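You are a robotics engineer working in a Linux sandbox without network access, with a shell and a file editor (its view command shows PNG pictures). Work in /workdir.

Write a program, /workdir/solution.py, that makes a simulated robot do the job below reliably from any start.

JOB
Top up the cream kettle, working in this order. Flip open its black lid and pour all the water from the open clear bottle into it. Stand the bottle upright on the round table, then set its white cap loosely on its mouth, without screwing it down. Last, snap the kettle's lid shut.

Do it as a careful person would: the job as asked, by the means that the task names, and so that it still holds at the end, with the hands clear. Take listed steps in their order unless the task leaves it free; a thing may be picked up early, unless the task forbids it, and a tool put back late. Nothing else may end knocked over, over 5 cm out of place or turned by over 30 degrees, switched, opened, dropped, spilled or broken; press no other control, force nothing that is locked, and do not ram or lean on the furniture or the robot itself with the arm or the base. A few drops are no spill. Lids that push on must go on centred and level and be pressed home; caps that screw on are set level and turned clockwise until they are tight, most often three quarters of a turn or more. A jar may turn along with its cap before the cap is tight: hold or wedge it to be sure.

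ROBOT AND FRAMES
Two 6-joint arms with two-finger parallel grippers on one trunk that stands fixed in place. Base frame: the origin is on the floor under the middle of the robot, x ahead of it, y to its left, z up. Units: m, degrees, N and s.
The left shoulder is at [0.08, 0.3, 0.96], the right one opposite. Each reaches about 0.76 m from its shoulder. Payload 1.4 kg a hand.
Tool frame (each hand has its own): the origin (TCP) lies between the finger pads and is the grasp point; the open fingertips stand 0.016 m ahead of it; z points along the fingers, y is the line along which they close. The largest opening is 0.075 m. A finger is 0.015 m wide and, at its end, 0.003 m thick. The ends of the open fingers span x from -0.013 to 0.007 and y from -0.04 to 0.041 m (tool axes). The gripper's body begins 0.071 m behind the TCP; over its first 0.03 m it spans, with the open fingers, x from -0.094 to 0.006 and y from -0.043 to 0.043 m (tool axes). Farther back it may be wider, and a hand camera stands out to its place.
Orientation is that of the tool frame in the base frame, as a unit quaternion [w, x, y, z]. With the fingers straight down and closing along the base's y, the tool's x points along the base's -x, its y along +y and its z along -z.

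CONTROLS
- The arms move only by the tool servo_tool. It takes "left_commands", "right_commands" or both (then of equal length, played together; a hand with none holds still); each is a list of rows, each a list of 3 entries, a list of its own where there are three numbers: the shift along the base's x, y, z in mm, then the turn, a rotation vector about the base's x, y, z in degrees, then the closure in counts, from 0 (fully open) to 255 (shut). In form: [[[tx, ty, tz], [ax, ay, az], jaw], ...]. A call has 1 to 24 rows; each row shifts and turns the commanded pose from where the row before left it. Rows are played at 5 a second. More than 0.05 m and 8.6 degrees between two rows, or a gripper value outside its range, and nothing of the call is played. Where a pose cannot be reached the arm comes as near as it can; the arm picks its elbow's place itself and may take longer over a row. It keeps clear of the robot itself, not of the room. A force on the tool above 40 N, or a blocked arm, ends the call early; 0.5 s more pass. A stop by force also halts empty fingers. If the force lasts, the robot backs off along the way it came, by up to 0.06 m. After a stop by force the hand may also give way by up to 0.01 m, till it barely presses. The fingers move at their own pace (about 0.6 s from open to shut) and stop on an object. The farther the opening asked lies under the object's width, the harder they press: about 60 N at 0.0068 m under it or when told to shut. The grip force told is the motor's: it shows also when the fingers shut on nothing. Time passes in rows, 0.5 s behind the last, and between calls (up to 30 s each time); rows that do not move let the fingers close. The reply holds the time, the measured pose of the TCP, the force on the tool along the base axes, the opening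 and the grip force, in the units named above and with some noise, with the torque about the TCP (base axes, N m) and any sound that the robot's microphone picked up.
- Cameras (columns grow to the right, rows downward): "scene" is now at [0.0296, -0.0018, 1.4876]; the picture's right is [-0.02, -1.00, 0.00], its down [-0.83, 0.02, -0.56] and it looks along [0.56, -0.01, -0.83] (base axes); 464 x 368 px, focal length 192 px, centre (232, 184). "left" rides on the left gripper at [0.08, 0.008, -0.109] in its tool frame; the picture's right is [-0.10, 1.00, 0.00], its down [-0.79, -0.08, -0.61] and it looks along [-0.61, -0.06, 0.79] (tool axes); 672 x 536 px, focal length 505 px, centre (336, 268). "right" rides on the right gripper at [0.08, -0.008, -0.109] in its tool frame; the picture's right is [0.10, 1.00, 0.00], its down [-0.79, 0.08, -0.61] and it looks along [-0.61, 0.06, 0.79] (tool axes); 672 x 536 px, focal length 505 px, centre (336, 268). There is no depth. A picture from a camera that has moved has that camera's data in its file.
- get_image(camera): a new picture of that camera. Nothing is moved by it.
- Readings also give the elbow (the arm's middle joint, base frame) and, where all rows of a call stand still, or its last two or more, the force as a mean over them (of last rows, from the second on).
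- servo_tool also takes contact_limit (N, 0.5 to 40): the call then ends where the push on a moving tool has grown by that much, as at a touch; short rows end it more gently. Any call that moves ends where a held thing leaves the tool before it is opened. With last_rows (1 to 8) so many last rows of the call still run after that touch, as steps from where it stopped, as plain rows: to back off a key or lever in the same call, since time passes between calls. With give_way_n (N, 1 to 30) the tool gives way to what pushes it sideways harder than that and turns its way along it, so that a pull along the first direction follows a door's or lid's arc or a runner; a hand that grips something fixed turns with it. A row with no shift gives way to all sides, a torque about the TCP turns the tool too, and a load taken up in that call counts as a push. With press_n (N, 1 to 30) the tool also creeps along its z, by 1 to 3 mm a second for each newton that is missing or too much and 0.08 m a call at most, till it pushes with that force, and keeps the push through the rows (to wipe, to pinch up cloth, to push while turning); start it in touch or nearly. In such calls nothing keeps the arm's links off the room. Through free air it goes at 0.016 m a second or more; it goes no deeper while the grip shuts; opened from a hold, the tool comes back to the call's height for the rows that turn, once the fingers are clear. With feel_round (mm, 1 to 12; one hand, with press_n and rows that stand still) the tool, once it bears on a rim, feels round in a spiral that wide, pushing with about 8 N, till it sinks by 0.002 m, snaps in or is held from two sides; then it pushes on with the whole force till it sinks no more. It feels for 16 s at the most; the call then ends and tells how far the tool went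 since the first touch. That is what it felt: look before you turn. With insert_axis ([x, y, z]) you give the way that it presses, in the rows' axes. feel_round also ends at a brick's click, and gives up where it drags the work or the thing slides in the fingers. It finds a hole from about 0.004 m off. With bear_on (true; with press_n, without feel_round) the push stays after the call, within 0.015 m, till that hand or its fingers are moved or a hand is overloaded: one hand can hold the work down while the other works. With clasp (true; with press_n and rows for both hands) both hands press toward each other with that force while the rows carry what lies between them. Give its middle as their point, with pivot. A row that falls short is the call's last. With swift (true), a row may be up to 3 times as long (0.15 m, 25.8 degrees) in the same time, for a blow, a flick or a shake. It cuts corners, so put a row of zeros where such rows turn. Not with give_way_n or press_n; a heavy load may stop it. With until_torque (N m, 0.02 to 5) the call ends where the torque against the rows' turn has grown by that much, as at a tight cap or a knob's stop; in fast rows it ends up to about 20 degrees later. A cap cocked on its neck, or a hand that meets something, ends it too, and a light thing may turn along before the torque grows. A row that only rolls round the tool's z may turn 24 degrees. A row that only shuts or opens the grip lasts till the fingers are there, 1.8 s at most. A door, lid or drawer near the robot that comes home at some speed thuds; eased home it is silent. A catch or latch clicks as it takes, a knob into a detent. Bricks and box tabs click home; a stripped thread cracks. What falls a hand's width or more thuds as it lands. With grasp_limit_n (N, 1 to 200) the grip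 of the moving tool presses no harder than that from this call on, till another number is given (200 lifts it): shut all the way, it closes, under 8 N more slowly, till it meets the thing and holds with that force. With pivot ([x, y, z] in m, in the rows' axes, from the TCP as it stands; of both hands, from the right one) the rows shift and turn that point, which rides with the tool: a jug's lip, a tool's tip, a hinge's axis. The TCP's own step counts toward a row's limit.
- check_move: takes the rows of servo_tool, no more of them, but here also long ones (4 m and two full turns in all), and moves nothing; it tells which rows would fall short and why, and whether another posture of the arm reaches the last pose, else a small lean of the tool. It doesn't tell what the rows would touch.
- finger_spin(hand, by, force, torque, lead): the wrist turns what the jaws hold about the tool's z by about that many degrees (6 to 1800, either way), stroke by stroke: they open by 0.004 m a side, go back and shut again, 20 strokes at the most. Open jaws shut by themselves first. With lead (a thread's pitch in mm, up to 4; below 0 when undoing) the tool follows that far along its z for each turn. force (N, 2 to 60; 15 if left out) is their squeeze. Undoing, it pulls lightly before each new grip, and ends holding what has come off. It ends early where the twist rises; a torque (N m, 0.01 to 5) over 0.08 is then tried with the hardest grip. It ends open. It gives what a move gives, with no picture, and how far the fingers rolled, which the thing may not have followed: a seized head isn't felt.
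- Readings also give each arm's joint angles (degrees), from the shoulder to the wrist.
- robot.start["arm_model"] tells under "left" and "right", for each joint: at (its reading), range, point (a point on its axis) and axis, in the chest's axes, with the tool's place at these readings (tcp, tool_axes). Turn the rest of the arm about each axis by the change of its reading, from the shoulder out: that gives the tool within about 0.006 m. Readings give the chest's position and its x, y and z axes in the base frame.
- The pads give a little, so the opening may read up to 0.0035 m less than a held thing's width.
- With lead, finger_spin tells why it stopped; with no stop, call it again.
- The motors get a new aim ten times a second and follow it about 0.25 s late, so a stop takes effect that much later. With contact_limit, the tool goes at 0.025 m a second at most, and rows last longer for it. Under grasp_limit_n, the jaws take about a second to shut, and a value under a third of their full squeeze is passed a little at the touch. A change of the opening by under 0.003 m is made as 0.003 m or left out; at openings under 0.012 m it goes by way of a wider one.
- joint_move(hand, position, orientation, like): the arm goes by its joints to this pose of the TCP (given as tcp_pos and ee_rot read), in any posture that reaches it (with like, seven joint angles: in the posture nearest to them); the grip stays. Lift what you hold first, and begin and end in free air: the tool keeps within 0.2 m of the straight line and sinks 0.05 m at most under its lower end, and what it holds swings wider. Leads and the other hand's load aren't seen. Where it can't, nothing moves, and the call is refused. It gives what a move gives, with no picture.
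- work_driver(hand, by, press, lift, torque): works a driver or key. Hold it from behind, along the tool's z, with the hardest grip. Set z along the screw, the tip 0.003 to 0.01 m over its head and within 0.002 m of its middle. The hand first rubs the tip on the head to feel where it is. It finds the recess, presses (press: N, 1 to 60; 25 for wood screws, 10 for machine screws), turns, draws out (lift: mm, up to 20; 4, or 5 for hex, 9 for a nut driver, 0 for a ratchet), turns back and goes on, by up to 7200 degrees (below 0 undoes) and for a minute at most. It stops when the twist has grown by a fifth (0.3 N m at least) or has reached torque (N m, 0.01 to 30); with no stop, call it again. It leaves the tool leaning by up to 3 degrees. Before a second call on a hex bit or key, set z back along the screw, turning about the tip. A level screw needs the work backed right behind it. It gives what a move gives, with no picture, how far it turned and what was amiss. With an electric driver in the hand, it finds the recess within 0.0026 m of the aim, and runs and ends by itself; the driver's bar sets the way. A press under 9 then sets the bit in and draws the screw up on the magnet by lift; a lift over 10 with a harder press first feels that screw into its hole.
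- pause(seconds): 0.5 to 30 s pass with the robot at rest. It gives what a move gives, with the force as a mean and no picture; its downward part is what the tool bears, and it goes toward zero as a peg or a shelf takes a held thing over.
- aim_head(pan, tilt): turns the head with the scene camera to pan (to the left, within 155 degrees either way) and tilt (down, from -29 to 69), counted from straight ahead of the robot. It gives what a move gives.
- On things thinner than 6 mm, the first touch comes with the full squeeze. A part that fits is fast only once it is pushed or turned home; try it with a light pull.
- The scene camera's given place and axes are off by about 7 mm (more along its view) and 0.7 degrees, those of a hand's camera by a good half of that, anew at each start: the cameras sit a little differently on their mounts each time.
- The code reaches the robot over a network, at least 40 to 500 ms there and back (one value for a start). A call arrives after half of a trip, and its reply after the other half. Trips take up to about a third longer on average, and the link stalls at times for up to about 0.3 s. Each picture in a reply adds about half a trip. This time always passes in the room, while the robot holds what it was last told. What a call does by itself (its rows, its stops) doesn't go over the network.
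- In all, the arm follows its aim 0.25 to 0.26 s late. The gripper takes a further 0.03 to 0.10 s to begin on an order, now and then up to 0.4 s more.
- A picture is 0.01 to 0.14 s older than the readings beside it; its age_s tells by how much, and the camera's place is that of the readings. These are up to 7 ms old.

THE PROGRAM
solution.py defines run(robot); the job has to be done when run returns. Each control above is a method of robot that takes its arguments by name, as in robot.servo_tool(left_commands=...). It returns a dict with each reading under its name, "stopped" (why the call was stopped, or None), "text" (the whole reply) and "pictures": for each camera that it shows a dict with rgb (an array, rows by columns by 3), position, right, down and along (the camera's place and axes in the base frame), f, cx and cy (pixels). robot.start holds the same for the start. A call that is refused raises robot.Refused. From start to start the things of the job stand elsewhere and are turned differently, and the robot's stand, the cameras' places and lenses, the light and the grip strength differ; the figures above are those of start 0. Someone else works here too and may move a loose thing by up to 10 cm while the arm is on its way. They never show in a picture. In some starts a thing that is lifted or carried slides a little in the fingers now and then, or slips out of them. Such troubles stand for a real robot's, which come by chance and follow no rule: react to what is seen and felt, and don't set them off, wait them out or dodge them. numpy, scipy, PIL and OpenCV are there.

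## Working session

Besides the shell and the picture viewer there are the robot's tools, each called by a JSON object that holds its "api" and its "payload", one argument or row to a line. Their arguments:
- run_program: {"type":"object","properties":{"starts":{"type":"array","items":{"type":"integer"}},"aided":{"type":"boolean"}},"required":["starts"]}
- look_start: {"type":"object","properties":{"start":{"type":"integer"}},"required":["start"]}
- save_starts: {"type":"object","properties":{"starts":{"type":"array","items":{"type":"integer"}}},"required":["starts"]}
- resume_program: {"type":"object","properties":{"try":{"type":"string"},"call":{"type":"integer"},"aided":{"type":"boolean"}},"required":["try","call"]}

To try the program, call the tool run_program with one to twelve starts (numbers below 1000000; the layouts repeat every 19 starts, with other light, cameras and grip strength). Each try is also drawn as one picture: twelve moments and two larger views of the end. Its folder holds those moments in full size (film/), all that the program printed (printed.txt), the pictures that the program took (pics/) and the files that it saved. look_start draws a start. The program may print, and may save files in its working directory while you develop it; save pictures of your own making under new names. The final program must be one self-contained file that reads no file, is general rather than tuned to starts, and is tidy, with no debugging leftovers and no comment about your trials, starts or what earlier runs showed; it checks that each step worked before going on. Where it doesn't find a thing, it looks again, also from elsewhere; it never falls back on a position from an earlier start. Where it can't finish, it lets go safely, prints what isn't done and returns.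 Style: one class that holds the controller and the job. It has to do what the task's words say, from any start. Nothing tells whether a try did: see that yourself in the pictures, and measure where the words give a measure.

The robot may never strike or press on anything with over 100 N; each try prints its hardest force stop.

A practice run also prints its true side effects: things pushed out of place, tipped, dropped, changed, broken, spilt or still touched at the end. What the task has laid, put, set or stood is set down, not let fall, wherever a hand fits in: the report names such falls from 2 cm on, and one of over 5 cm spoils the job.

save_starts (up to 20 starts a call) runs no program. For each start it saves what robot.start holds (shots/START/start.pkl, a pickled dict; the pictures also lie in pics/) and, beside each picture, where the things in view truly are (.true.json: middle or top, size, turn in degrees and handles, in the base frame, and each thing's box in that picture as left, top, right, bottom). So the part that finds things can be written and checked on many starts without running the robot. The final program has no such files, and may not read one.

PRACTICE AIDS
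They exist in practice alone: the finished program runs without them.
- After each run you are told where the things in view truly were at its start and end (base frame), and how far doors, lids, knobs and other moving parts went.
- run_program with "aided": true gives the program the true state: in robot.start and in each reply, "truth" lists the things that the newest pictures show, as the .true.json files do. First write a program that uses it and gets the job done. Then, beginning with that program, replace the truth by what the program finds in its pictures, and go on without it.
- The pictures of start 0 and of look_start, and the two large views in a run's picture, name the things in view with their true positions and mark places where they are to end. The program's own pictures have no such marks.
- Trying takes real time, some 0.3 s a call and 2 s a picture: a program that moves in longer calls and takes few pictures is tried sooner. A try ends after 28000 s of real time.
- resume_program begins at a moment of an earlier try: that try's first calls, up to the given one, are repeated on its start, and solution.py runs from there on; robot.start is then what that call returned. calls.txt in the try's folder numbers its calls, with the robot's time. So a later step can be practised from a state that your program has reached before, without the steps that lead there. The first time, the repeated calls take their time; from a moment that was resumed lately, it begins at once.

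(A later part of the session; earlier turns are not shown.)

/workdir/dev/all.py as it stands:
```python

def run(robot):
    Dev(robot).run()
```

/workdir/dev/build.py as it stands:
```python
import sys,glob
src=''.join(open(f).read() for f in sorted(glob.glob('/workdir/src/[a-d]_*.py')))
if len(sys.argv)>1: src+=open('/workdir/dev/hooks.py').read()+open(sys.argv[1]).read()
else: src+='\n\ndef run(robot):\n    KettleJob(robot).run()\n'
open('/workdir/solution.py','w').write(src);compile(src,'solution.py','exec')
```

```bash
cd /workdir; cat src/c_move.py
```

```text
    # ------------------------------------------------------------ planning and moving

    def solve(self, hand, poses):
        """The true joint angles for true tool poses, and the room that they leave."""
        q, room = inverse(hand, poses @ inv(self.mean[hand + "_slack"]))
        read = q - np.degrees(self.mean[hand + "_joints"])
        return q, np.minimum(room, np.minimum(read - LOWEST, HIGHEST - read).min(-1))

    def whim(self, count):
        """Chance merit that makes each new attempt at a step differ from the last."""
        return np.random.default_rng(self.attempt).uniform(0, 0.25 * min(self.attempt, 3), count)

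    def held(self, hand):
        return next((name for name, holder in self.holder.items() if holder == hand), None)

    def free_hand(self):
        """A hand that holds nothing; of two, the one nearer to the kettle."""
        return min((hand for hand in SIDE if not self.held(hand)),
                   key=lambda hand: norm(self.pose("kettle")[:3, 3] - arm_base(hand)))

    def balls(self, hand, opening=None, fingertips=True):
        """The balls that fill a hand and what it holds, in its tool frame."""
        balls, name = hand_balls(self.state[hand + "_width"] if opening is None else opening, fingertips), self.held(hand)
        return np.vstack([balls, carried(name, self.mean[name])]) if name else balls

    def clearance(self, hand, q, balls, ignore=(), moved=None):
        """How near an arm comes to anything, for each of its postures."""
        poses, other = {**self.frames(), **(moved or {})}, OTHER[hand]
        centres, radii = arm_balls(hand, q, balls)
        x, y, z = np.moveaxis(centres, -1, 0)
        gaps = [poses["table"][0, 3] + WALL - x, np.maximum.reduce([x - STAND[0], np.abs(y) - STAND[1], z - STAND[2]])]
        gaps += [distance_to(name, apply(inv(poses[name]), centres)) for name in self.known + ["knob"] * ("lid" in self.known)
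                 if name not in ignore and self.holder.get(name) not in SIDE]
        return np.minimum((np.minimum.reduce(gaps) - radii).min(-1), gaps_between(
            (centres, radii), arm_balls(other, self.true_joints(other), self.balls(other))) - 0.008)

    def play(self, hand, commands, **options):
        """Play poses, given as the arm reads them, as rows."""
        for first in range(0, len(commands), 24):
            poses = np.concatenate([[self.command[hand]], commands[first:first + 24]])
            turns = np.degrees(untwist(poses[1:] @ inv(poses[:-1]))[:, 3:])
            rows = [[shift.tolist(), spin.tolist(), self.jaw[hand]]
                    for shift, spin in zip(1000 * np.diff(poses[:, :3, 3], axis=0), turns)]
            before = self.read[hand]
            self.note(self.robot.servo_tool(**{hand + "_commands": rows}, **options))
            distance, angle = apart(before, self.read[hand])
            self.loosen(hand, np.exp(-distance / 0.15 - angle / 40))
            self.command[hand] = poses[-1]
            self.heard += str(self.state.get("heard") or "")
            if self.state["stopped"]:
                # The command is now the pose at the stop, from which a loaded arm has sunk again.
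                way = np.concatenate([[self.read[hand]], between(self.read[hand], poses[-1], 0.001)])
                self.command[hand] = way[int(0.45 * len(way) * self.sagged(hand))]
                raise Failure(f"the {hand} hand was stopped ({self.state['stopped']})")

    def sagged(self, hand):
        """Whether the last call was stopped because the arm hung too far under its command."""
        return self.load[hand] > 1.5 and "blocked" in str(self.state["stopped"])

    def wait(self, seconds):
        self.note(self.robot.pause(seconds=seconds))

    def lag(self, hand, q):
        """How far the true joint angles are expected to lie from the commanded ones."""
        return np.degrees(self.mean[hand + "_joints"]) + self.trim[hand] + self.load[hand] * COMPLIANCE * levers(hand, q)

    def posture(self, hand):
        """The true joint angles that the arm has been told to take."""
        q = inverse(hand, self.command[hand])[0]
        return q + self.lag(hand, q)

    def aim(self, hand):
        """The true pose that the tool has been told to take."""
        return forward(hand, self.posture(hand)) @ self.mean[hand + "_slack"]

    def shortfall(self, hand):
        """How far the joints lie from where they were expected."""
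        return inverse(hand, self.read[hand])[0] + np.degrees(self.mean[hand + "_joints"]) - self.posture(hand)

    def weigh(self, hand):
        """Update the weight in a hand from how far its arm sags."""
        arms = levers(hand, self.joints(hand))
        self.load[hand] = np.clip(self.load[hand] + arms @ self.shortfall(hand) / (arms @ (COMPLIANCE * arms)), -1, 6)
        return self.load[hand]

    def follow(self, hand, path, step=0.035, degrees=7.0, **options):
        """Move through true joint angles, starting and ending gently."""
        path = np.vstack([inverse(hand, self.command[hand])[0], path - self.lag(hand, path - self.lag(hand, path))])
        poses = forward(hand, path)
        distance, angle = apart(poses[:-1], poses[1:])
        effort = np.r_[0, np.cumsum(np.maximum(distance / step, angle / degrees) + 1e-6)]
        count = int(effort[-1] + 3)
        speeds = np.minimum(np.minimum(np.arange(count), np.arange(count)[::-1]) / 3 + 1 / 3, 1)
        marks = effort[-1] * np.cumsum(speeds) / speeds.sum()
        self.play(hand, forward(hand, np.array([np.interp(marks, effort, joint) for joint in path.T]).T), **options)

    def sweep(self, hand, poses, step=0.01, degrees=4.0, **options):
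        """Move the tool straight from one true pose to the next."""
        poses = [self.aim(hand), *poses]
        path, room = self.solve(hand, np.concatenate([between(a, b) for a, b in zip(poses, poses[1:])]))
        if room.min() < min(0, room[0] - 1):
            raise Failure("a move is out of reach")
        self.follow(hand, path, step, degrees, **options)

    def settle(self, hand, goal, within=0.002, tries=3):
        """Make up for the friction of the joints until the tool is at a true pose."""
        for _ in range(tries):
            distance, angle = apart(self.pose(hand), goal)
            if distance < within and angle < 1:
                break
            self.trim[hand] = np.clip(self.trim[hand] + 0.8 * self.shortfall(hand), -3, 3)
            self.sweep(hand, [goal])

    def nudge(self, hand, shift, spin=np.zeros(3)):
        """Shift and turn the tool's aim a little, along and about the base's axes."""
        aim = self.aim(hand)
        self.sweep(hand, [frame(aim[:3, 3] + shift, Rotation.from_rotvec(spin).as_matrix() @ aim[:3, :3])])

    def back_off(self, hand):
        """Draw a hand that is close to something back or up, whichever clears it better."""
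        balls = self.balls(hand)
        if self.clearance(hand, self.true_joints(hand), balls) < 0.025:
            up, back = np.array([(0.005, 0.07), (0.025, 0.06), (0.045, 0.03), (0.05, 0)][3 * bool(self.held(hand)):]).T
            ways = frame(up[:, None] * Z) @ self.pose(hand) @ frame(-back[:, None] * Z)
            q, room = self.solve(hand, ways)
            if room.max() > 0:
                self.sweep(hand, [ways[np.argmax(self.clearance(hand, q, balls) - (room <= 0))]], 0.012)

    def grip(self, hand, opening, force=200):
        self.jaw[hand] = int(round(255 * (1 - opening / OPENING)))
        self.play(hand, [self.command[hand]] * 2, grasp_limit_n=force)
        return self.state[hand + "_width"]

    def stretch(self, hand, a, b, upright):
        """Postures from a to b, and the room that they leave."""
        if upright:
            return self.solve(hand, between(*forward(hand, [a, b]) @ self.mean[hand + "_slack"], 0.015, 5))
        count = int(np.abs(b - a).max() / 2.5) + 2
        return a + (b - a) * np.linspace(0, 1, count)[1:, None], np.full(count - 1, 99.0)

    def route(self, hand, goal):
        """A clear path to the joint angles; what the hand holds stays upright."""
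        start, balls, upright = self.posture(hand), self.balls(hand), self.held(hand) is not None
        gaps = self.clearance(hand, np.array([start, goal]), balls)
        ends, random = forward(hand, [start, goal]), np.random.default_rng(0)

        def clear(a, b, wanted):
            path, room = self.stretch(hand, a, b, upright)
            if room.min() < 1:
                return None
            distance, angle = apart(forward(hand, path)[:, None], ends)
            needed = np.minimum((gaps - 0.004 + 0.15 * distance + 0.0003 * angle).min(-1), wanted)
            return path if (self.clearance(hand, path, balls) > needed).all() else None

        def free(poses, wanted):
            q, room = self.solve(hand, poses)
            q = q[room > 5][:400]
            return q[self.clearance(hand, q, balls) > wanted] if len(q) else q

        for wanted in (0.04, 0.025, 0.015):
            path = clear(start, goal, wanted)
            if path is not None:
                return path
            share, size = random.uniform(size=(2, 1500))
            vias = between(*ends, 0.005, 2)
            vias = vias[(share * len(vias)).astype(int)]
            shifts = (random.normal(size=(1500, 3)) * 0.12 + [-0.03, 0, 0.1]) * size[:, None]
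            if not upright:
                vias = vias @ turn(Y, random.normal(size=1500) * 30 * size)
            vias = free(frame(vias[:, :3, 3] + shifts, (turn(Z, random.normal(size=1500) * 30 * size) @ vias)[:, :3, :3]), wanted)
            vias = vias[np.argsort(norm(vias - start, axis=1) + norm(goal - vias, axis=1))]
            vias = vias[np.unique(np.geomspace(1, len(vias), 40).astype(int)) - 1] if len(vias) else vias
            raised = frame(np.arange(0.04, 0.36, 0.04)[:, None, None] * Z) @ ends
            firsts, lasts = [], []
            for via in [*vias, *free(raised.reshape(-1, 4, 4), wanted)]:
                first, last = clear(start, via, wanted), clear(via, goal, wanted)
                if first is not None and last is not None:
                    return np.vstack([first, last])
                firsts += [(via, first)] * (first is not None)
                lasts += [(via, last)] * (last is not None)
            pairs = sorted(product(firsts, lasts), key=lambda pair: len(pair[0][1]) + len(pair[1][1]))
            middles = np.array([(a + b) / 2 for (a, _), (b, _) in pairs] + [start])
            for i in np.flatnonzero(self.clearance(hand, middles, balls)[:-1] > wanted)[:60]:
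                (a, first), (b, last) = pairs[i]
                middle = clear(a, b, wanted)
                if middle is not None:
                    return np.vstack([first, middle, last])
        raise Failure(f"the {hand} hand has no clear way")

    def travel(self, hand, goal):
        path = self.route(hand, self.solve(hand, goal)[0])
        self.trim[hand] = np.zeros(6)
        self.follow(hand, path, *((0.022, 5) if self.held(hand) else (0.04, 7.5)))

    def park(self, hand):
        if np.abs(self.posture(hand) - PARKED[hand]).max() > 6:
            self.travel(hand, forward(hand, PARKED[hand]))

    def viewpoints(self, hand, point, distance, name=None):
        """Clear tool poses from which the hand's camera sees a point, the handiest first."""
        yaw, pitch, away, row = grid(range(-60, 61, 12), range(35, 90, 8), (1, 1.25, 1.6), (130, 190))
        tools = tool_pose(np.zeros(3), bearing(point - arm_base(hand)) + yaw, pitch)
        cameras = tools @ self.given[hand] @ self.mean[hand + "_mount"]
        sight = unit(cameras[:, :3, 2] + cameras[:, :3, 1] * (row[:, None] - 268) / 505)
        eyes = point - sight * distance * away[:, None]
        tools[:, :3, 3] = eyes - cameras[:, :3, 3]
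        q, room = self.solve(hand, tools)
        cost = (np.abs(q - self.posture(hand)).max(1) / 200 + np.abs(pitch - 67) / 60 + 2 * (away - 1)
                + 30 * np.maximum([0.23, TABLE_TOP + 0.11] - eyes[:, ::2], 0).sum(1))
        cost, usable = cost + self.whim(len(cost)), np.flatnonzero(room > 8)
        usable = usable[self.clearance(hand, q[usable], self.balls(hand)) > 0.04]
        rays = point - sight[usable, None] * distance * np.linspace(0.15, 1, 15)[:, None]
        for other in self.standing():
            if other != name:
                cost[usable] += 2 * (distance_to(other, apply(inv(self.pose(other)), rays)) < 0.03).any(1)
        if len(usable):
            other = OTHER[hand]
            arm = arm_balls(other, self.true_joints(other), hand_balls(OPENING))
            cost[usable] += 2 * np.clip(1 - gaps_between((rays[:, 2:], np.zeros(13)), arm) / 0.03, 0, 1)
        return tools[usable[np.argsort(cost[usable])]]

    def look_at(self, hand, name, point, distance, choice=0, radius=0.13):
        """Look at a point with a hand's camera; tells whether the thing was seen."""
        places = self.viewpoints(hand, point, distance, name)
        if not len(places):
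            return False
        self.travel(hand, places[min(choice, len(places) - 1)])
        return self.look(hand, name, radius).get(name, 0) > FOUND[name] - 0.05

    def inspect(self, hand, name, height, distance):
        """Look at a thing with a hand's camera, from other places if it doesn't show."""
        for attempt in range(3):
            point = apply(self.pose(name), height * Z)
            if self.look_at(hand, name, point, distance * (1 + 0.2 * attempt), 12 * attempt):
                return
        raise Failure(f"the {name} is not to be seen")

    def unmoved(self, name, planned):
        """The pose of a thing, provided that it is still about where a plan took it to be."""
        distance, angle = apart(planned, self.pose(name))
        if distance > 0.02 or angle > 10:
            raise Failure(f"the {name} has been moved")
        return self.pose(name)

    def approach(self, name, plan, steps):
        """Close in on a plan's grasp, looking from each of the distances on the way."""
        hand, grasp = plan.hand, plan.poses[1]
        for back in [*steps, 0]:
            goal = self.unmoved(name, plan.base) @ grasp @ frame(-back * Z)
            if back == steps[0]:
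                self.travel(hand, goal)
            else:
                self.sweep(hand, [goal], 0.01)
                self.settle(hand, goal, *((0.003, 1) if back else (0.002, 3)))
            if back and not set(parts(name)) & set(self.look(hand, name)):
                raise Failure(f"the {name} is not in front of the hand")
```

```bash
cd /workdir; sed -n 1,260p src/d_job.py
```

```text
    # ------------------------------------------------------------ finding the things

    def survey(self):
        """Lift the hands out of the view, then find the table and the things on it."""
        if not self.known:
            for hand in SIDE:
                self.match(self.picture(hand), [hand])
                self.sweep(hand, [tool_pose(self.pose(hand)[:3, 3] + [-0.03, 0.04 * SIDE[hand], 0.1], 0, 80)], 0.04, 7)
                self.follow(hand, self.stretch(hand, self.posture(hand), PARKED[hand], False)[0])
        for pan, tilt in ((0, 50), (-15, 42), (15, 58)):
            self.note(self.robot.aim_head(pan=pan, tilt=tilt))
            view, self.known, scores = self.picture("scene"), [], []
            for name in FOUND:
                found = self.search(view, name, (0.6, 0, 0) if name == "table" else self.mean["table"][:3, 3], 0.3)
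                self.stand(name, found.place, 15)
                scores.append(found.score / FOUND[name])
            self.set_lid(0)
            if min(scores[:2]) > 0.8:
                self.match(view, self.known)
                return self.find(self.standing())
        raise Failure("the table with the kettle is not to be seen")

    def find(self, names):
        """Make sure of standing things with the hands' cameras, searching the whole table if need be."""
        corners = self.pose("table")[:3, 3] + np.insert(arc(0, 0.17, 210, 510, 6), 2, 0, 1)
        for name in names:
            for attempt, corner in enumerate([None, None, *corners]):
                point = apply(self.pose(name), EXTENT[name][0]) if corner is None else corner
                hand = min((hand for hand in SIDE if not self.held(hand)), key=lambda hand: norm(point - arm_base(hand)))
                if not self.held(OTHER[hand]):
                    self.park(OTHER[hand])
                if self.look_at(hand, name, point, 0.34, 12 * (attempt == 1), 2 * TABLE_RADIUS):
                    break
            else:
                raise Failure(f"the {name} is not to be found")

    # ------------------------------------------------------------ the lid

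    def ranked(self, hand, poses, base, merit, gap, strict=True):
        """Plans (poses in a base frame, postures, merit) for those ways that the arm can go, the best first."""
        q, room = self.solve(hand, poses)
        usable = np.flatnonzero(room.min(1) > (3 if strict else -6))
        if not len(usable):
            return []
        gaps = gap(q[usable])
        merit = (merit - self.whim(len(merit)))[usable] + np.minimum(room[usable].min(1) / 15, 1) + 2 * np.minimum(gaps, 1)
        return [SimpleNamespace(hand=hand, base=base, poses=inv(base) @ poses[usable[i]], q=q[usable[i]], merit=merit[i],
                                row=usable[i])
                for i in np.argsort(-merit) if gaps[i] > 0.3 or not strict]

    def knob_plans(self, hand, last, pivots):
        """Ways to pinch the knob and turn with the lid up to an angle."""
        kettle = self.pose("kettle")
        knob, share = apply(kettle, KNOB), np.linspace(0, 1, int(last / 12) + 2)
        yaw, pitch, pivot = grid(range(-72, 73, 6), range(8, 60, 6), pivots)
        lids = kettle @ lid_turn(last * share)
        pinches = tool_pose(knob, bearing(knob - arm_base(hand)) + yaw[:, None],
                            np.maximum(pitch[:, None] + pivot[:, None] * share, 6)) @ frame((0.001, 0, -0.007))
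        poses = lids @ inv(kettle) @ pinches
        away = frame(0.015 * lids[-1, :3, 2]) @ poses[:, -1:] @ frame(-0.06 * Z)
        poses = np.concatenate([poses[:, :1] @ frame(-0.06 * Z), poses, away], 1)
        lids, balls = lids[[0, *range(len(share)), -1]], hand_balls(0.05)
        return self.ranked(
            hand, poses, kettle, -np.abs(pitch - 26) / 100 - np.abs(pivot) / 60 - np.abs(yaw) / 500,
            lambda q: self.clearance(hand, q, balls[balls[:, 2] < -0.03], ["knob"], {"lid": lids}).min(1) / 0.015)

    def push_plans(self, hand, angles, points, backs, clear):
        """Ways to keep the shut fingertips at points that ride with the lid; the first poses touch nothing."""
        kettle, balls = self.pose("kettle"), hand_balls(0)
        yaw, pitch, roll, which = grid(range(-60, 61, 10), (5, 15, 25, 40), range(-90, 91, 45), range(len(points)))
        lids = kettle @ lid_turn(np.array(angles))
        tips = (lids @ frame(points[which.astype(int)]))[..., :3, 3]
        poses = tool_pose(tips, bearing(kettle[:3, 3] - arm_base(hand)) + yaw[:, None], pitch[:, None], roll[:, None])
        moved = {"lid": lids, "knob": lids}

        def gap(q):
            return np.minimum.reduce([self.clearance(hand, q, balls, ["lid", "knob"]).min(1) / 0.012,
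                                      self.clearance(hand, q, balls[balls[:, 2] < -0.045], (), moved).min(1) / 0.012,
                                      self.clearance(hand, q, balls, (), moved)[:, :clear].min(1) / 0.007])

        return self.ranked(hand, poses @ frame(-(0.016 + np.array(backs))[:, None] * Z), kettle,
                           -np.abs(roll) / 900 - np.abs(yaw) / 500 - np.abs(points[which.astype(int), 0, 1]) * 5, gap)

    def plan_opening(self):
        """One hand turns the lid all the way if it can; else it lifts the lid for the other to push."""
        options = [SimpleNamespace(merit=plan.merit + 0.3, pull=plan, push=None)
                   for hand in SIDE for plan in self.knob_plans(hand, LID_OPEN + 8, (0, 15, 30, 45, 60))[:1]]
        for hand, lift in product(SIDE, (35, 45)) if all(option.merit < 2.8 for option in options) else ():
            points = np.array([[(-0.015, y, LID_PLUG - under) for under in (0.018, 0.018, 0.012, 0.008, 0.006, 0.012)]
                               for y in (0, -0.02, 0.02)])
            pushes = self.push_plans(OTHER[hand], (lift, lift, 57, 70, LID_OPEN + 6, LID_OPEN), points,
                                     (0.06, 0, 0, 0, 0, 0.06), 2)[:100]
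            for plan in self.knob_plans(hand, lift, (0,))[:30] if pushes else ():
                balls = arm_balls(OTHER[hand], np.array([push.q[:2] for push in pushes]), hand_balls(0))
                gaps = np.minimum(*[gaps_between(balls, arm_balls(hand, q, hand_balls(0.05))).min(1) for q in plan.q[-2:]])
                options += [SimpleNamespace(merit=plan.merit + push.merit + 2 * min(gap / 0.03, 1) - 5, pull=plan, push=push)
                            for push, gap in zip(pushes, gaps) if gap > 0.012]
        option = best(options, "the lid is out of reach")
        return option.pull, option.push

    def lid_is_open(self, hand):
        """Look for the raised lid, by turns with a hand's camera and the head's."""
        for attempt in range(4):
            self.set_lid(LID_OPEN)
            if attempt % 2 or not self.look_at(hand, "kettle", apply(self.pose("kettle"), 0.17 * Z), 0.33, 12 * attempt):
                self.park(hand)
                self.look("scene", "kettle")
            self.set_lid(LID_OPEN, 1)
            fitted = self.fit(self.view, ["lid"])
            if fitted.counts["lid"] >= 40 and not 0.25 < fitted.scores["lid"] < 0.37:
                self.set_lid(LID_OPEN * (fitted.scores["lid"] > 0.3))
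                return self.lid_angle() > 0
        self.set_lid(LID_OPEN)
        raise Failure("the lid is not to be seen")

    def open_lid(self):
        if self.lid_angle() > 0 and self.lid_is_open(self.free_hand()):
            return
        pull, push = self.plan_opening()
        hand = pull.hand
        if push:
            self.park(hand)
            self.inspect(push.hand, "kettle", 0.12, 0.34)
        self.park(OTHER[hand])
        self.inspect(hand, "kettle", 0.12, 0.34)
        self.approach("kettle", pull, (0.07, 0.03))
        kettle = self.pose("kettle")
        if not 0.017 < self.grip(hand, 0, 20) < 0.028:
            raise Failure("the knob is not between the fingers")
        self.set_lid(apart(pull.poses[1], pull.poses[-2])[1] if push else LID_OPEN)
        self.sweep(hand, kettle @ pull.poses[2:-1])
        if push:
            self.settle(hand, kettle @ pull.poses[-2], 0.003, 2)
            if self.state[hand + "_width"] < 0.012:
                raise Failure("the knob has slipped from the fingers")
            self.grip(push.hand, 0)
            self.travel(push.hand, kettle @ push.poses[0])
            self.settle(push.hand, kettle @ push.poses[0], 0.003, 1)
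            self.sweep(push.hand, kettle @ push.poses[1:2])
            self.settle(push.hand, kettle @ push.poses[1], 0.003, 1)
        self.grip(hand, 0.05)
        self.sweep(hand, kettle @ pull.poses[-1:], 0.015)
        if push:
            self.park(hand)
            self.set_lid(LID_OPEN)
            self.sweep(push.hand, kettle @ push.poses[2:-1], 0.008)
            self.sweep(push.hand, kettle @ push.poses[-1:], 0.015)
            self.grip(push.hand, OPENING)
        self.grip(hand, OPENING)
        self.doubt("kettle", (2, 2, 0, 0, 0, 1))
        if not self.lid_is_open((push or pull).hand):
            raise Failure("the lid has not stayed open")

    def shut_lid(self):
        """Push the lid past its balance, from where it snaps shut by itself."""
        top = LID_DOME[-1, 1]
        points = np.array([[(x, y, top + above) for above in (0.025, 0.004, 0.002, 0.004, 0.05)]
                           for x, y in ((-0.025, -0.025), (-0.025, 0.025), (-0.012, -0.04), (-0.012, 0.04))])
        for hand in SIDE:
            self.park(hand)
        plan = best([plan for hand in SIDE for plan in self.push_plans(
            hand, (LID_OPEN, LID_OPEN, 68, 52, 52), points, (0, 0, 0, 0, 0.03), 1)[:1]], "the open lid is out of reach")
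        hand = plan.hand
        if not self.lid_is_open(hand):
            return
        kettle = self.unmoved("kettle", plan.base)
        self.grip(hand, 0)
        self.travel(hand, kettle @ plan.poses[0])
        self.settle(hand, kettle @ plan.poses[0], 0.003, 1)
        self.heard = ""
        self.sweep(hand, kettle @ plan.poses[1:], 0.008)
        self.set_lid(0 if "click" in self.heard else LID_OPEN)
        self.grip(hand, OPENING)
        if self.lid_is_open(hand):
            raise Failure("the lid is still open")

    # ------------------------------------------------------------ picking up and setting down

    def grasp_plans(self, hand, name, place, grasp, ignore=(), strict=True):
        """Ways to reach a grasp on a round thing at a place, from behind and from above."""
        yaw, balls = np.arange(-75.0, 76, 5), hand_balls(OPENING)
        heading = bearing(place[:3, 3] - arm_base(hand)) + yaw - bearing(grasp[:3, 2])
        grasps = frame(place[:3, 3]) @ turn(Z, heading) @ grasp
        poses = np.stack([grasps @ frame(-0.09 * Z), grasps, frame(0.05 * Z) @ grasps], 1)

        def gap(q):
            return np.minimum(self.clearance(hand, q, balls, [name, "table", *ignore]),
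                              self.clearance(hand, q, balls[balls[:, 2] < -0.035], [name, *ignore])).min(1) / 0.02

        return self.ranked(hand, poses, place, -(yaw / 90) ** 2, gap, strict)

    def take(self, hand, name, force):
        """Shut the fingers on a round thing, which centres it between them; then it rides with the hand."""
        if abs(self.grip(hand, 0, force) - WIDTH[name] + 0.001) > 0.005:
            raise Failure(f"the {name} is not between the fingers")
        hold = inv(self.pose(hand)) @ self.pose(name)
        self.holder[name] = hand
        self.put(name, frame(hold[:3, 3] * [1, 0, 1]) @ turn(Y, bearing(hold[[2, 0], 2])), (2, 1, 2, 0.7, 1.5, 0))

    def lost(self, name):
        return self.state[self.holder[name] + "_width"] < WIDTH[name] - 0.009

    def check_hold(self, name):
        if self.lost(name):
            raise Failure(f"the {name} has slipped from the fingers")

    def lift(self, name, weight):
        hand = self.holder[name]
        self.load[hand] = weight
        self.sweep(hand, [frame(0.06 * Z) @ self.pose(hand)])
        self.check_hold(name)

    def allow_for_sliding(self, name):
        self.doubt(name, (3, 0.5, 5, 0.7, 4, 0), inv(self.mean[name])[:3, 3])

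    def carry_pose(self, name, place, height=0.0):
        """The pose of the tool that puts a held thing at a height over a place."""
        return frame(height * Z) @ place @ inv(self.mean[name])

    def hover(self, name, place, height, within):
        """Bring a held thing down to a height over a place, steering it on the way, unless it meets something.

        It never goes back up, as the joints' friction would then throw it off."""
        hand, stalled = self.holder[name], 0.0
        for _ in range(12):
            goal, tool = self.carry_pose(name, place, height), self.pose(hand)
            shift, spin = goal[:3, 3] - tool[:3, 3], untwist(goal @ inv(tool))[3:]
            if stalled > 0.018 or shift[2] > -0.003 and norm(shift[:2]) < within and norm(spin) < np.radians(1.5):
                break
            down = np.clip(-0.55 * shift[2], 0, 0.012)
            self.nudge(hand, [*0.8 * shift[:2], -down], 0.6 * spin)
            stalled = stalled + down if tool[2, 3] - self.pose(hand)[2, 3] < 0.001 else 0.0

    def lower(self, name, place):
        """Let a held thing straight down until it sinks no more, and take the pressure off again."""
        hand, stalls, height = self.holder[name], 0, self.pose(name)[2, 3] - place[2, 3]
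        while stalls < (1 if height < 0.003 else 4):
            if height < -0.02:
                raise Failure(f"the {name} finds no support")
            self.nudge(hand, -0.0035 * Z)
            before, height = height, self.pose(name)[2, 3] - place[2, 3]
            stalls = stalls + 1 if before - height < 0.001 else 0
        self.check_hold(name)
        self.nudge(hand, 0.0035 * stalls * Z)

    def let_go(self, name, support=None):
        """Open the fingers and back away from a thing that rests on the table or on a support."""
        hand, pose = self.holder[name], self.pose(name)
        self.holder[name], self.load[hand] = support, 0.0
        if support:
            self.put(name, inv(self.pose(support)) @ pose, (2, 2, 2, 3, 3, 0))
        else:
            self.stand(name, pose, 4)
        self.grip(hand, OPENING)
        self.sweep(hand, [frame(0.01 * Z) @ self.pose(hand) @ frame(-0.075 * Z)], 0.012)

    def free_spot(self, name):
        """A place on the table for a held thing that leaves room for what is still to do."""
        hand, centre = self.holder[name], self.pose("table")[:3, 3]
```

```bash
cd /workdir; sed -n 260,520p src/d_job.py
```

```text
        hand, centre = self.holder[name], self.pose("table")[:3, 3]
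        spots = grid(*[np.arange(-0.18, 0.19, 0.03)] * 2, [0]).T
        spots = centre + spots[norm(spots, axis=1) < 0.185]
        gaps = np.array([distance_to(other, apply(inv(self.pose(other)), spots + 0.01 * Z)) for other in self.standing()])
        reach = sum(np.abs(norm((spots - arm_base(side))[:, :2], axis=1) - 0.5) for side in (hand, "left", "right"))
        merit, options = 2 * np.minimum(gaps / 0.14, 1).sum(0) - 2 * reach, []
        for i in [i for i in np.argsort(-merit) if gaps[:, i].min() > 0.065][:36:2]:
            for plan in self.grasp_plans(hand, name, frame(spots[i]), inv(self.mean[name]), strict=False)[:1]:
                capping = self.cap_plans(frame(spots[i] + CAP_SEAT * Z)) if name == "bottle" else []
                plan.merit += merit[i] + max((pick.merit for pick in capping), default=0)
                options.append(plan)
        plan = best(options, f"there is no free place for the {name}")
        return plan.base @ plan.poses[1] @ self.mean[name]

    def set_down(self, name, place=None):
        """Stand a held thing on the table; it is over the place already if one is given."""
        hand = self.holder[name]
        if place is None:
            place = self.free_spot(name)
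            self.travel(hand, self.carry_pose(name, place, 0.06))
            self.weigh(hand)
            if name == "bottle":
                self.watch_bottle()
        self.hover(name, place, 0.012, 0.005)
        self.lower(name, place)
        self.let_go(name)

    # ------------------------------------------------------------ the bottle

    def pour_plan(self, hand, grasp):
        """The best way to tip the bottle, held at a grasp in its frame, with its lip over the kettle's mouth."""
        kettle, random = self.pose("kettle"), np.random.default_rng(0)
        balls = np.vstack([hand_balls(WIDTH["bottle"]), carried("bottle", inv(grasp))])
        low, high = np.array([(-80, 80), (-140, 140), (-60, 60), (-60, 60), (-0.018, 0.018), (0, 0.03), (114, 126)]).T
        tries, share = random.uniform(low, high, (3000, 7)), np.array([0, 0, 0.2, 0.65, 0.85, 1])
        for spread in (0.1, 0.06, 0.04, 0.02, 0):
            yaw, spin, swing, roll, aside, rise, last = tries.T[..., None]
            tilts = POUR[:, 0] + (last - POUR[-1, 0]) * [0, 0, 0, 0, 0.5, 1]
            lips = np.stack(np.broadcast_arrays(-POUR[:, 1], aside * share, KETTLE_RIM + POUR[:, 2] + rise * share), -1)
            heading = bearing(kettle[:3, 3] - arm_base(hand)) + yaw - spin + swing * share
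            bottles = (frame(kettle[:3, 3]) @ turn(Z, heading) @ frame(lips) @ turn(Y, tilts)
                       @ frame((-MOUTH_RADIUS, 0, -BOTTLE_HEIGHT)) @ turn(Z, spin + roll * share - bearing(grasp[:3, 2])))
            cost = (swing / 130) ** 2 + (roll / 130) ** 2 + (aside / 0.035) ** 2 + (rise / 0.07) ** 2 + ((126 - last) / 22) ** 2
            way = norm(bottles[:, 0, :2, 3] - self.pose("bottle")[:2, 3], axis=1)
            plans = self.ranked(hand, bottles @ grasp, kettle, -cost[:, 0] - way,
                                lambda q: self.clearance(hand, q, balls, ["bottle"]).min(1) / 0.018, spread < 0.05)
            if not plans:
                return None
            fittest = tries[[plan.row for plan in plans[:12]]]
            tries = np.repeat(fittest, 300 // len(fittest), 0)
            tries = np.vstack([fittest, np.clip(tries + random.normal(size=tries.shape) * spread * (high - low), low, high)])
        return plans[0]

    def pick_bottle(self):
        """Take the bottle with the hand and at the height that suit the pouring best."""
        options = []
        for hand in SIDE:
            self.park(hand)
        for hand, (pitch, height) in product(SIDE, BOTTLE_GRASPS):
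            grasp = tool_pose(height * Z, 0, pitch) @ frame(-0.006 * Z)
            for plan in self.grasp_plans(hand, "bottle", self.pose("bottle"), grasp)[:1]:
                pouring = self.pour_plan(hand, grasp)
                plan.merit += 2 * (pouring.merit if pouring else 0) - 10 * height
                options.append(plan)
        plan = best(options, "the bottle is out of reach")
        self.inspect(plan.hand, "bottle", 0.09, 0.33)
        self.approach("bottle", plan, (0.09, 0.05))
        self.take(plan.hand, "bottle", 30)
        hold, place = self.mean["bottle"], self.pose("bottle")
        self.lift("bottle", 3.0)
        self.watch_bottle()
        if apart(hold, self.mean["bottle"])[0] > 0.016:
            self.set_down("bottle", frame(place[:3, 3]) @ turn(Z, bearing(place[:2, 0])))
            raise Failure("the bottle has slid in the fingers")

    def watch_bottle(self):
        """Measure with the free hand's camera how the bottle sits in the fingers."""
        self.check_hold("bottle")
        watcher = self.free_hand()
        self.allow_for_sliding("bottle")
        for attempt in range(3):
            if self.look_at(watcher, "bottle", apply(self.pose("bottle"), 0.08 * Z), 0.3 + 0.06 * attempt, 12 * attempt):
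                break
        self.park(watcher)

    def bring_to_kettle(self):
        """Hold the bottle upright at the start of a way to pour; gives the poses of that way."""
        hand = self.holder["bottle"]
        for attempt in range(4):
            plan = self.pour_plan(hand, inv(self.mean["bottle"]))
            if not plan:
                self.set_down("bottle")
                raise Failure(f"the {hand} hand cannot pour from this grasp")
            hold = self.mean["bottle"]
            self.travel(hand, plan.base @ plan.poses[0])
            self.weigh(hand)
            self.settle(hand, plan.base @ plan.poses[0], 0.005, 1)
            if not attempt:
                self.watch_bottle()
            seen, kettle = self.look("scene", "kettle"), self.pose("kettle")
            if "kettle" not in seen:
                self.inspect(OTHER[hand], "kettle", 0.12, 0.34)
                self.park(OTHER[hand])
            if all(np.less(apart(a, b), (0.012, 6)).all() for a, b in ((plan.base, kettle), (hold, self.mean["bottle"]))):
                return self.pose("kettle") @ plan.poses @ hold @ inv(self.mean["bottle"])
        raise Failure("the kettle does not keep its place")

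    def tip_bottle(self, poses):
        """Tip the bottle slowly, making up for the weight that it loses, and bring it upright again."""
        hand, done = self.holder["bottle"], [poses[0]]
        try:
            for pose in np.concatenate([poses[1:2], *[between(a, b, 1, 9) for a, b in zip(poses[1:], poses[2:])]]):
                done.append(pose)
                try:
                    self.sweep(hand, [pose], 0.01, 2.5)
                except Failure:
                    if not self.sagged(hand):
                        raise
                    continue
                self.wait(0.8)
                self.weigh(hand)
            self.wait(4)
            return self.pose(hand)
        finally:
            self.sweep(hand, done[-2::-1], 0.02, 6)

    def pour(self):
        if not self.holder["bottle"]:
            self.pick_bottle()
        tipped = self.tip_bottle(self.bring_to_kettle())
        self.watch_bottle()
        if lean(tipped @ self.mean["bottle"]) < 110:
            raise Failure("the bottle has not been tipped far enough")

    def stand_bottle(self):
        hand = self.holder["bottle"]
        if hand:
            self.set_down("bottle")
        self.inspect(hand or self.free_hand(), "bottle", 0.09, 0.3)

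    # ------------------------------------------------------------ the cap

    def seat(self):
        """Where the cap's foot rests when it sits loosely on the bottle."""
        return self.pose("bottle") @ frame(CAP_SEAT * Z)

    def cap_plans(self, seat):
        """Ways to pick the cap up from which it can be set on a seat."""
        picks = []
        for hand, pitch in product(SIDE, (50, 58, 66, 74)):
            grasp = tool_pose(0.0015 * Z, 0, pitch) @ frame(-CAP_PINCH)
            for pick in self.grasp_plans(hand, "cap", self.pose("cap"), grasp, ["bottle"] * bool(self.holder["cap"]))[:1]:
                for put in self.grasp_plans(hand, "cap", seat, grasp, ["bottle"])[:1]:
                    pick.merit += put.merit - abs(pitch - 66) / 60
                    picks.append(pick)
        return picks

    def pick_cap(self):
        for hand in SIDE:
            self.park(hand)
        plan = best(self.cap_plans(self.seat()), "the cap is out of reach")
        hand = plan.hand
        self.inspect(hand, "cap", 0.01, 0.25)
        self.approach("cap", plan, (0.08, 0.035))
        self.look(hand, "cap")
        self.take(hand, "cap", 10)
        self.look(hand, "cap")
        self.lift("cap", 0.0)

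    def cap_is_seated(self):
        offset = inv(self.seat()) @ self.pose("cap")
        return norm(offset[:2, 3]) < 0.01 and abs(offset[2, 3]) < 0.005 and lean(offset) < 7

    def put_cap_on(self):
        hand, bottle = self.holder["cap"], self.pose("bottle")
        plan = best(self.grasp_plans(hand, "cap", self.seat(), inv(self.mean["cap"]), ["bottle"], False),
                    "the bottle's mouth is out of reach")
        spin = turn(Z, bearing((plan.poses[1] @ self.mean["cap"])[:2, 0]))
        self.travel(hand, self.carry_pose("cap", self.seat() @ spin, 0.06))
        self.allow_for_sliding("cap")
        for height, within in ((0.036, 0.003), (0.023, 0.0015), (0.015, 0.0007)):
            if not {"bottle", "cap"} <= set(self.look(hand, "bottle")):
                raise Failure("the cap and the bottle are not both in view")
            self.unmoved("bottle", bottle)
            self.hover("cap", self.seat() @ spin, height, within)
        self.lower("cap", self.seat())
        if not self.cap_is_seated():
            raise Failure("the cap does not go on")

    def cap_bottle(self):
        """A cap that has gone on is never lifted again: the bottle would come with it."""
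        if not self.cap_is_seated():
            if self.holder["cap"] not in SIDE:
                self.pick_cap()
            self.put_cap_on()
        hand = self.holder["cap"] if self.holder["cap"] in SIDE else self.free_hand()
        if self.held(hand):
            self.let_go("cap", "bottle")
        self.inspect(hand, "cap", 0.0, 0.22)
        if not self.cap_is_seated():
            raise Failure("the cap sits askew")

    # ------------------------------------------------------------ the job

    def withdraw(self):
        """Note what has slipped from the fingers, and get the hands out of the way."""
        self.wait(1)
        for hand in SIDE:
            name = self.held(hand)
            if name and self.lost(name):
                self.stand(name, self.pose(name), 20)
                self.holder[name], self.load[hand] = None, 0.0
            elif name == "cap" and self.cap_is_seated():
                self.let_go("cap", "bottle")
            if not self.held(hand):
                self.grip(hand, OPENING)
            self.back_off(hand)
        for hand in SIDE:
            if not self.held(hand):
                self.park(hand)

    def run(self):
        steps = [(self.survey, "find the kettle, the bottle and its cap"), (self.open_lid, "open the kettle's lid"),
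                 (self.pour, "pour the water into the kettle"), (self.stand_bottle, "stand the bottle on the table"),
                 (self.cap_bottle, "set the cap on the bottle"), (self.shut_lid, "shut the kettle's lid")]
        for index, (step, text) in enumerate(steps):
            for self.attempt in range(6):
                try:
                    if self.attempt:
                        self.withdraw()
                        if index:
                            self.find(self.standing())
                    step()
                    break
                except (Failure, self.robot.Refused) as trouble:
                    print(f"Trying to {text}: {trouble}.")
            else:
                print("Not done: " + "; ".join(text for _, text in steps[index:]) + ".")
                break
        else:
            print("The kettle is topped up and shut, and the bottle stands on the table with its cap on.")
        self.finish()

    def finish(self):
        """Set down whatever is still held and leave the hands clear."""
        try:
            self.withdraw()
            for name in filter(None, map(self.held, SIDE)):
                self.set_down(name)
            self.withdraw()
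        except (Failure, self.robot.Refused) as trouble:
            print(f"The hands could not be cleared: {trouble}.")
```

```bash
cd /workdir; python3 dev/build.py dev/all.py; wc -l solution.py; df -h . | tail -1; du -sh runs
```

```text
1661 solution.py
/dev/vda        252G  3.9G   78G   5% /
2.4G	runs
```

{"api": "run_program", "payload": {
  "starts": [1,2,4,6,7,8,9,10],
  "aided": true
}}

```text
start 1: the program ran to its end; ended at 405 s after 228 calls; force stops 0; side effects: none; picture: runs/024_start1/film.png
truly, at the start (base frame, m): kettle lid middle [0.552, 0.07, 0.919], turned to -0.0 degrees (shut 0.0, open 82.0); berry squeeze bottle middle [0.668, -0.191, 0.807], turned -146.0 degrees; kettle middle [0.561, 0.097, 0.818], turned 74.0 degrees; second bistro table top top [0.63, -0.05, 0.72], turned 0.0 degrees; berry squeeze bottle cap middle [0.429, -0.17, 0.745], turned 0.0 degrees
truly, at the end (base frame, m): kettle lid middle [0.552, 0.07, 0.919], turned to -0.0 degrees (shut 0.0, open 82.0); berry squeeze bottle middle [0.599, -0.169, 0.807], turned -135.0 degrees; kettle middle [0.561, 0.097, 0.818], turned 74.0 degrees; second bistro table top top [0.63, -0.05, 0.72], turned 0.0 degrees; berry squeeze bottle cap middle [0.599, -0.169, 0.911], turned -7.0 degrees
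truly, parts that move: kettle lid turns from 0 (shut) to 82 (open) degrees: -0 at the start, -0 to 82 on the way, -0 at the end; kettle switch turns from 0 (shut) to 14 (open) degrees: -0 at the start, -0 to -0 on the way, 0 at the end
Trying to set the cap on the bottle: the cap is not in front of the hand.
Trying to set the cap on the bottle: the cap does not go on.
Trying to set the cap on the bottle: the cap does not go on.
The kettle is topped up and shut, and the bottle stands on the table with its cap on.

start 2: the program ran to its end; ended at 405 s after 197 calls; force stops 0; side effects: none; picture: runs/024_start2/film.png
truly, at the start (base frame, m): kettle lid middle [0.505, 0.128, 0.919], turned to -0.0 degrees (shut 0.0, open 82.0); berry squeeze bottle middle [0.606, -0.153, 0.807], turned 36.0 degrees; kettle middle [0.504, 0.156, 0.818], turned 93.0 degrees; second bistro table top top [0.53, -0.05, 0.72], turned 0.0 degrees; berry squeeze bottle cap middle [0.434, -0.17, 0.745], turned 0.0 degrees; kettle switch middle [0.6, 0.185, 0.742], turned to -0.0 degrees (shut 0.0, open 14.0)
truly, at the end (base frame, m): kettle lid middle [0.505, 0.129, 0.919], turned to -0.0 degrees (shut 0.0, open 82.0); berry squeeze bottle middle [0.355, -0.016, 0.807], turned 87.0 degrees; kettle middle [0.504, 0.157, 0.818], turned 93.0 degrees; second bistro table top top [0.53, -0.05, 0.72], turned 0.0 degrees; berry squeeze bottle cap middle [0.355, -0.016, 0.911], turned 28.0 degrees
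truly, parts that move: kettle lid turns from 0 (shut) to 82 (open) degrees: -0 at the start, -0 to 82 on the way, -0 at the end; kettle switch turns from 0 (shut) to 14 (open) degrees: -0 at the start, -0 to -0 on the way, 0 at the end
Trying to set the cap on the bottle: the cap does not go on.
The kettle is topped up and shut, and the bottle stands on the table with its cap on.

start 4: the program ran to its end; ended at 319 s after 158 calls; force stops 0; side effects: none; picture: runs/024_start4/film.png
truly, at the start (base frame, m): kettle lid middle [0.476, 0.113, 0.919], turned to -0.0 degrees (shut 0.0, open 82.0); berry squeeze bottle middle [0.462, -0.149, 0.807], turned -76.0 degrees; kettle middle [0.462, 0.088, 0.818], turned -118.0 degrees; second bistro table top top [0.53, -0.05, 0.72], turned 0.0 degrees; berry squeeze bottle cap middle [0.37, -0.204, 0.745], turned 0.0 degrees; kettle switch middle [0.366, 0.112, 0.742], turned to -0.0 degrees (shut 0.0, open 14.0)
truly, at the end (base frame, m): kettle lid middle [0.476, 0.111, 0.919], turned to -0.0 degrees (shut 0.0, open 82.0); berry squeeze bottle middle [0.524, -0.11, 0.807], turned -37.0 degrees; kettle middle [0.463, 0.086, 0.818], turned -117.0 degrees; second bistro table top top [0.53, -0.05, 0.72], turned 0.0 degrees; berry squeeze bottle cap middle [0.524, -0.11, 0.911], turned 5.0 degrees; kettle switch middle [0.366, 0.108, 0.742], turned to 0.0 degrees (shut 0.0, open 14.0)
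truly, parts that move: kettle lid turns from 0 (shut) to 82 (open) degrees: -0 at the start, -0 to 82 on the way, -0 at the end; kettle switch turns from 0 (shut) to 14 (open) degrees: -0 at the start, -0 to -0 on the way, 0 at the end
The kettle is topped up and shut, and the bottle stands on the table with its cap on.

start 6: the program ran to its end; ended at 299 s after 155 calls; force stops 0; side effects: none; picture: runs/024_start6/film.png
truly, at the start (base frame, m): kettle lid middle [0.495, 0.015, 0.919], turned to -0.0 degrees (shut 0.0, open 82.0); berry squeeze bottle middle [0.598, -0.184, 0.807], turned 134.0 degrees; kettle middle [0.52, 0.027, 0.818], turned 27.0 degrees; second bistro table top top [0.53, -0.05, 0.72], turned 0.0 degrees; berry squeeze bottle cap middle [0.37, -0.252, 0.745], turned 0.0 degrees; kettle switch middle [0.585, -0.048, 0.742], turned to -0.0 degrees (shut 0.0, open 14.0)
truly, at the end (base frame, m): kettle lid middle [0.499, 0.019, 0.919], turned to -0.0 degrees (shut 0.0, open 82.0); berry squeeze bottle middle [0.531, -0.202, 0.807], turned 123.0 degrees; kettle middle [0.525, 0.029, 0.818], turned 22.0 degrees; berry squeeze bottle cap middle [0.531, -0.202, 0.911], turned 4.0 degrees
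truly, parts that move: kettle lid turns from 0 (shut) to 82 (open) degrees: -0 at the start, -0 to 82 on the way, -0 at the end; kettle switch turns from 0 (shut) to 14 (open) degrees: -0 at the start, -0 to -0 on the way, 0 at the end
The kettle is topped up and shut, and the bottle stands on the table with its cap on.

start 7: the program ran to its end; ended at 320 s after 162 calls; force stops 0; side effects: none; picture: runs/024_start7/film.png
truly, at the start (base frame, m): kettle lid middle [0.494, 0.057, 0.919], turned to -0.0 degrees (shut 0.0, open 82.0); berry squeeze bottle middle [0.609, -0.19, 0.807], turned 104.0 degrees; kettle middle [0.521, 0.065, 0.818], turned 16.0 degrees; second bistro table top top [0.63, 0.0, 0.72], turned 0.0 degrees; berry squeeze bottle cap middle [0.47, -0.162, 0.745], turned 0.0 degrees; kettle switch middle [0.571, -0.021, 0.742], turned to -0.0 degrees (shut 0.0, open 14.0)
truly, at the end (base frame, m): kettle lid middle [0.494, 0.057, 0.919], turned to -0.0 degrees (shut 0.0, open 82.0); berry squeeze bottle middle [0.65, -0.179, 0.807], turned 81.0 degrees; kettle middle [0.521, 0.065, 0.818], turned 16.0 degrees; berry squeeze bottle cap middle [0.65, -0.179, 0.911], turned -8.0 degrees
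truly, parts that move: kettle lid turns from 0 (shut) to 82 (open) degrees: -0 at the start, -0 to 82 on the way, -0 at the end; kettle switch turns from 0 (shut) to 14 (open) degrees: -0 at the start, -0 to -0 on the way, 0 at the end
The kettle is topped up and shut, and the bottle stands on the table with its cap on.

start 8: the program ran to its end; ended at 320 s after 182 calls; force stops 0; side effects: none; picture: runs/024_start8/film.png
truly, at the start (base frame, m): kettle lid middle [0.685, 0.154, 0.919], turned to -0.0 degrees (shut 0.0, open 82.0); berry squeeze bottle middle [0.528, 0.024, 0.807], turned 24.0 degrees; kettle middle [0.684, 0.126, 0.818], turned -92.0 degrees; second bistro table top top [0.53, 0.05, 0.72], turned 0.0 degrees; berry squeeze bottle cap middle [0.475, -0.07, 0.745], turned 0.0 degrees; kettle switch middle [0.586, 0.106, 0.742], turned to -0.0 degrees (shut 0.0, open 14.0)
truly, at the end (base frame, m): kettle lid middle [0.685, 0.153, 0.919], turned to -0.0 degrees (shut 0.0, open 82.0); berry squeeze bottle middle [0.62, -0.099, 0.807], turned 46.0 degrees; kettle middle [0.684, 0.125, 0.818], turned -92.0 degrees; second bistro table top top [0.53, 0.05, 0.72], turned 0.0 degrees; berry squeeze bottle cap middle [0.62, -0.099, 0.911], turned 6.0 degrees
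truly, parts that move: kettle lid turns from 0 (shut) to 82 (open) degrees: -0 at the start, -0 to 82 on the way, -0 at the end; kettle switch turns from 0 (shut) to 14 (open) degrees: -0 at the start, -0 to -0 on the way, 0 at the end
Trying to set the cap on the bottle: the cap does not go on.
The kettle is topped up and shut, and the bottle stands on the table with its cap on.

start 9: the program ran to its end; ended at 333 s after 150 calls; force stops 0; side effects: none; picture: runs/024_start9/film.png
truly, at the start (base frame, m): kettle lid middle [0.485, 0.113, 0.919], turned to -0.0 degrees (shut 0.0, open 82.0); berry squeeze bottle middle [0.584, -0.083, 0.807], turned 163.0 degrees; kettle middle [0.503, 0.134, 0.818], turned 50.0 degrees; second bistro table top top [0.58, 0.0, 0.72], turned 0.0 degrees; berry squeeze bottle cap middle [0.381, -0.12, 0.745], turned 0.0 degrees
truly, at the end (base frame, m): kettle lid middle [0.485, 0.113, 0.919], turned to -0.0 degrees (shut 0.0, open 82.0); berry squeeze bottle middle [0.547, -0.18, 0.807], turned -165.0 degrees; kettle middle [0.503, 0.134, 0.818], turned 50.0 degrees; second bistro table top top [0.58, 0.0, 0.72], turned 0.0 degrees; berry squeeze bottle cap middle [0.547, -0.18, 0.911], turned -15.0 degrees
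truly, parts that move: kettle lid turns from 0 (shut) to 82 (open) degrees: -0 at the start, -0 to 82 on the way, -0 at the end; kettle switch turns from 0 (shut) to 14 (open) degrees: -0 at the start, -0 to -0 on the way, 0 at the end
The kettle is topped up and shut, and the bottle stands on the table with its cap on.

start 10: the program ran to its end; ended at 278 s after 148 calls; force stops 0; side effects: none; picture: runs/024_start10/film.png
truly, at the start (base frame, m): kettle lid middle [0.571, 0.162, 0.919], turned to -0.0 degrees (shut 0.0, open 82.0); berry squeeze bottle middle [0.559, -0.043, 0.807], turned 134.0 degrees; kettle middle [0.583, 0.188, 0.818], turned 67.0 degrees; second bistro table top top [0.58, 0.05, 0.72], turned 0.0 degrees; berry squeeze bottle cap middle [0.371, -0.07, 0.745], turned 0.0 degrees
truly, at the end (base frame, m): kettle lid middle [0.571, 0.162, 0.919], turned to -0.0 degrees (shut 0.0, open 82.0); berry squeeze bottle middle [0.551, -0.13, 0.807], turned 132.0 degrees; kettle middle [0.583, 0.188, 0.818], turned 66.0 degrees; second bistro table top top [0.58, 0.05, 0.72], turned 0.0 degrees; berry squeeze bottle cap middle [0.551, -0.13, 0.911], turned -17.0 degrees
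truly, parts that move: kettle lid turns from 0 (shut) to 82 (open) degrees: -0 at the start, -0 to 82 on the way, -0 at the end; kettle switch turns from 0 (shut) to 14 (open) degrees: -0 at the start, -0 to -0 on the way, 0 at the end
The kettle is topped up and shut, and the bottle stands on the table with its cap on.
```

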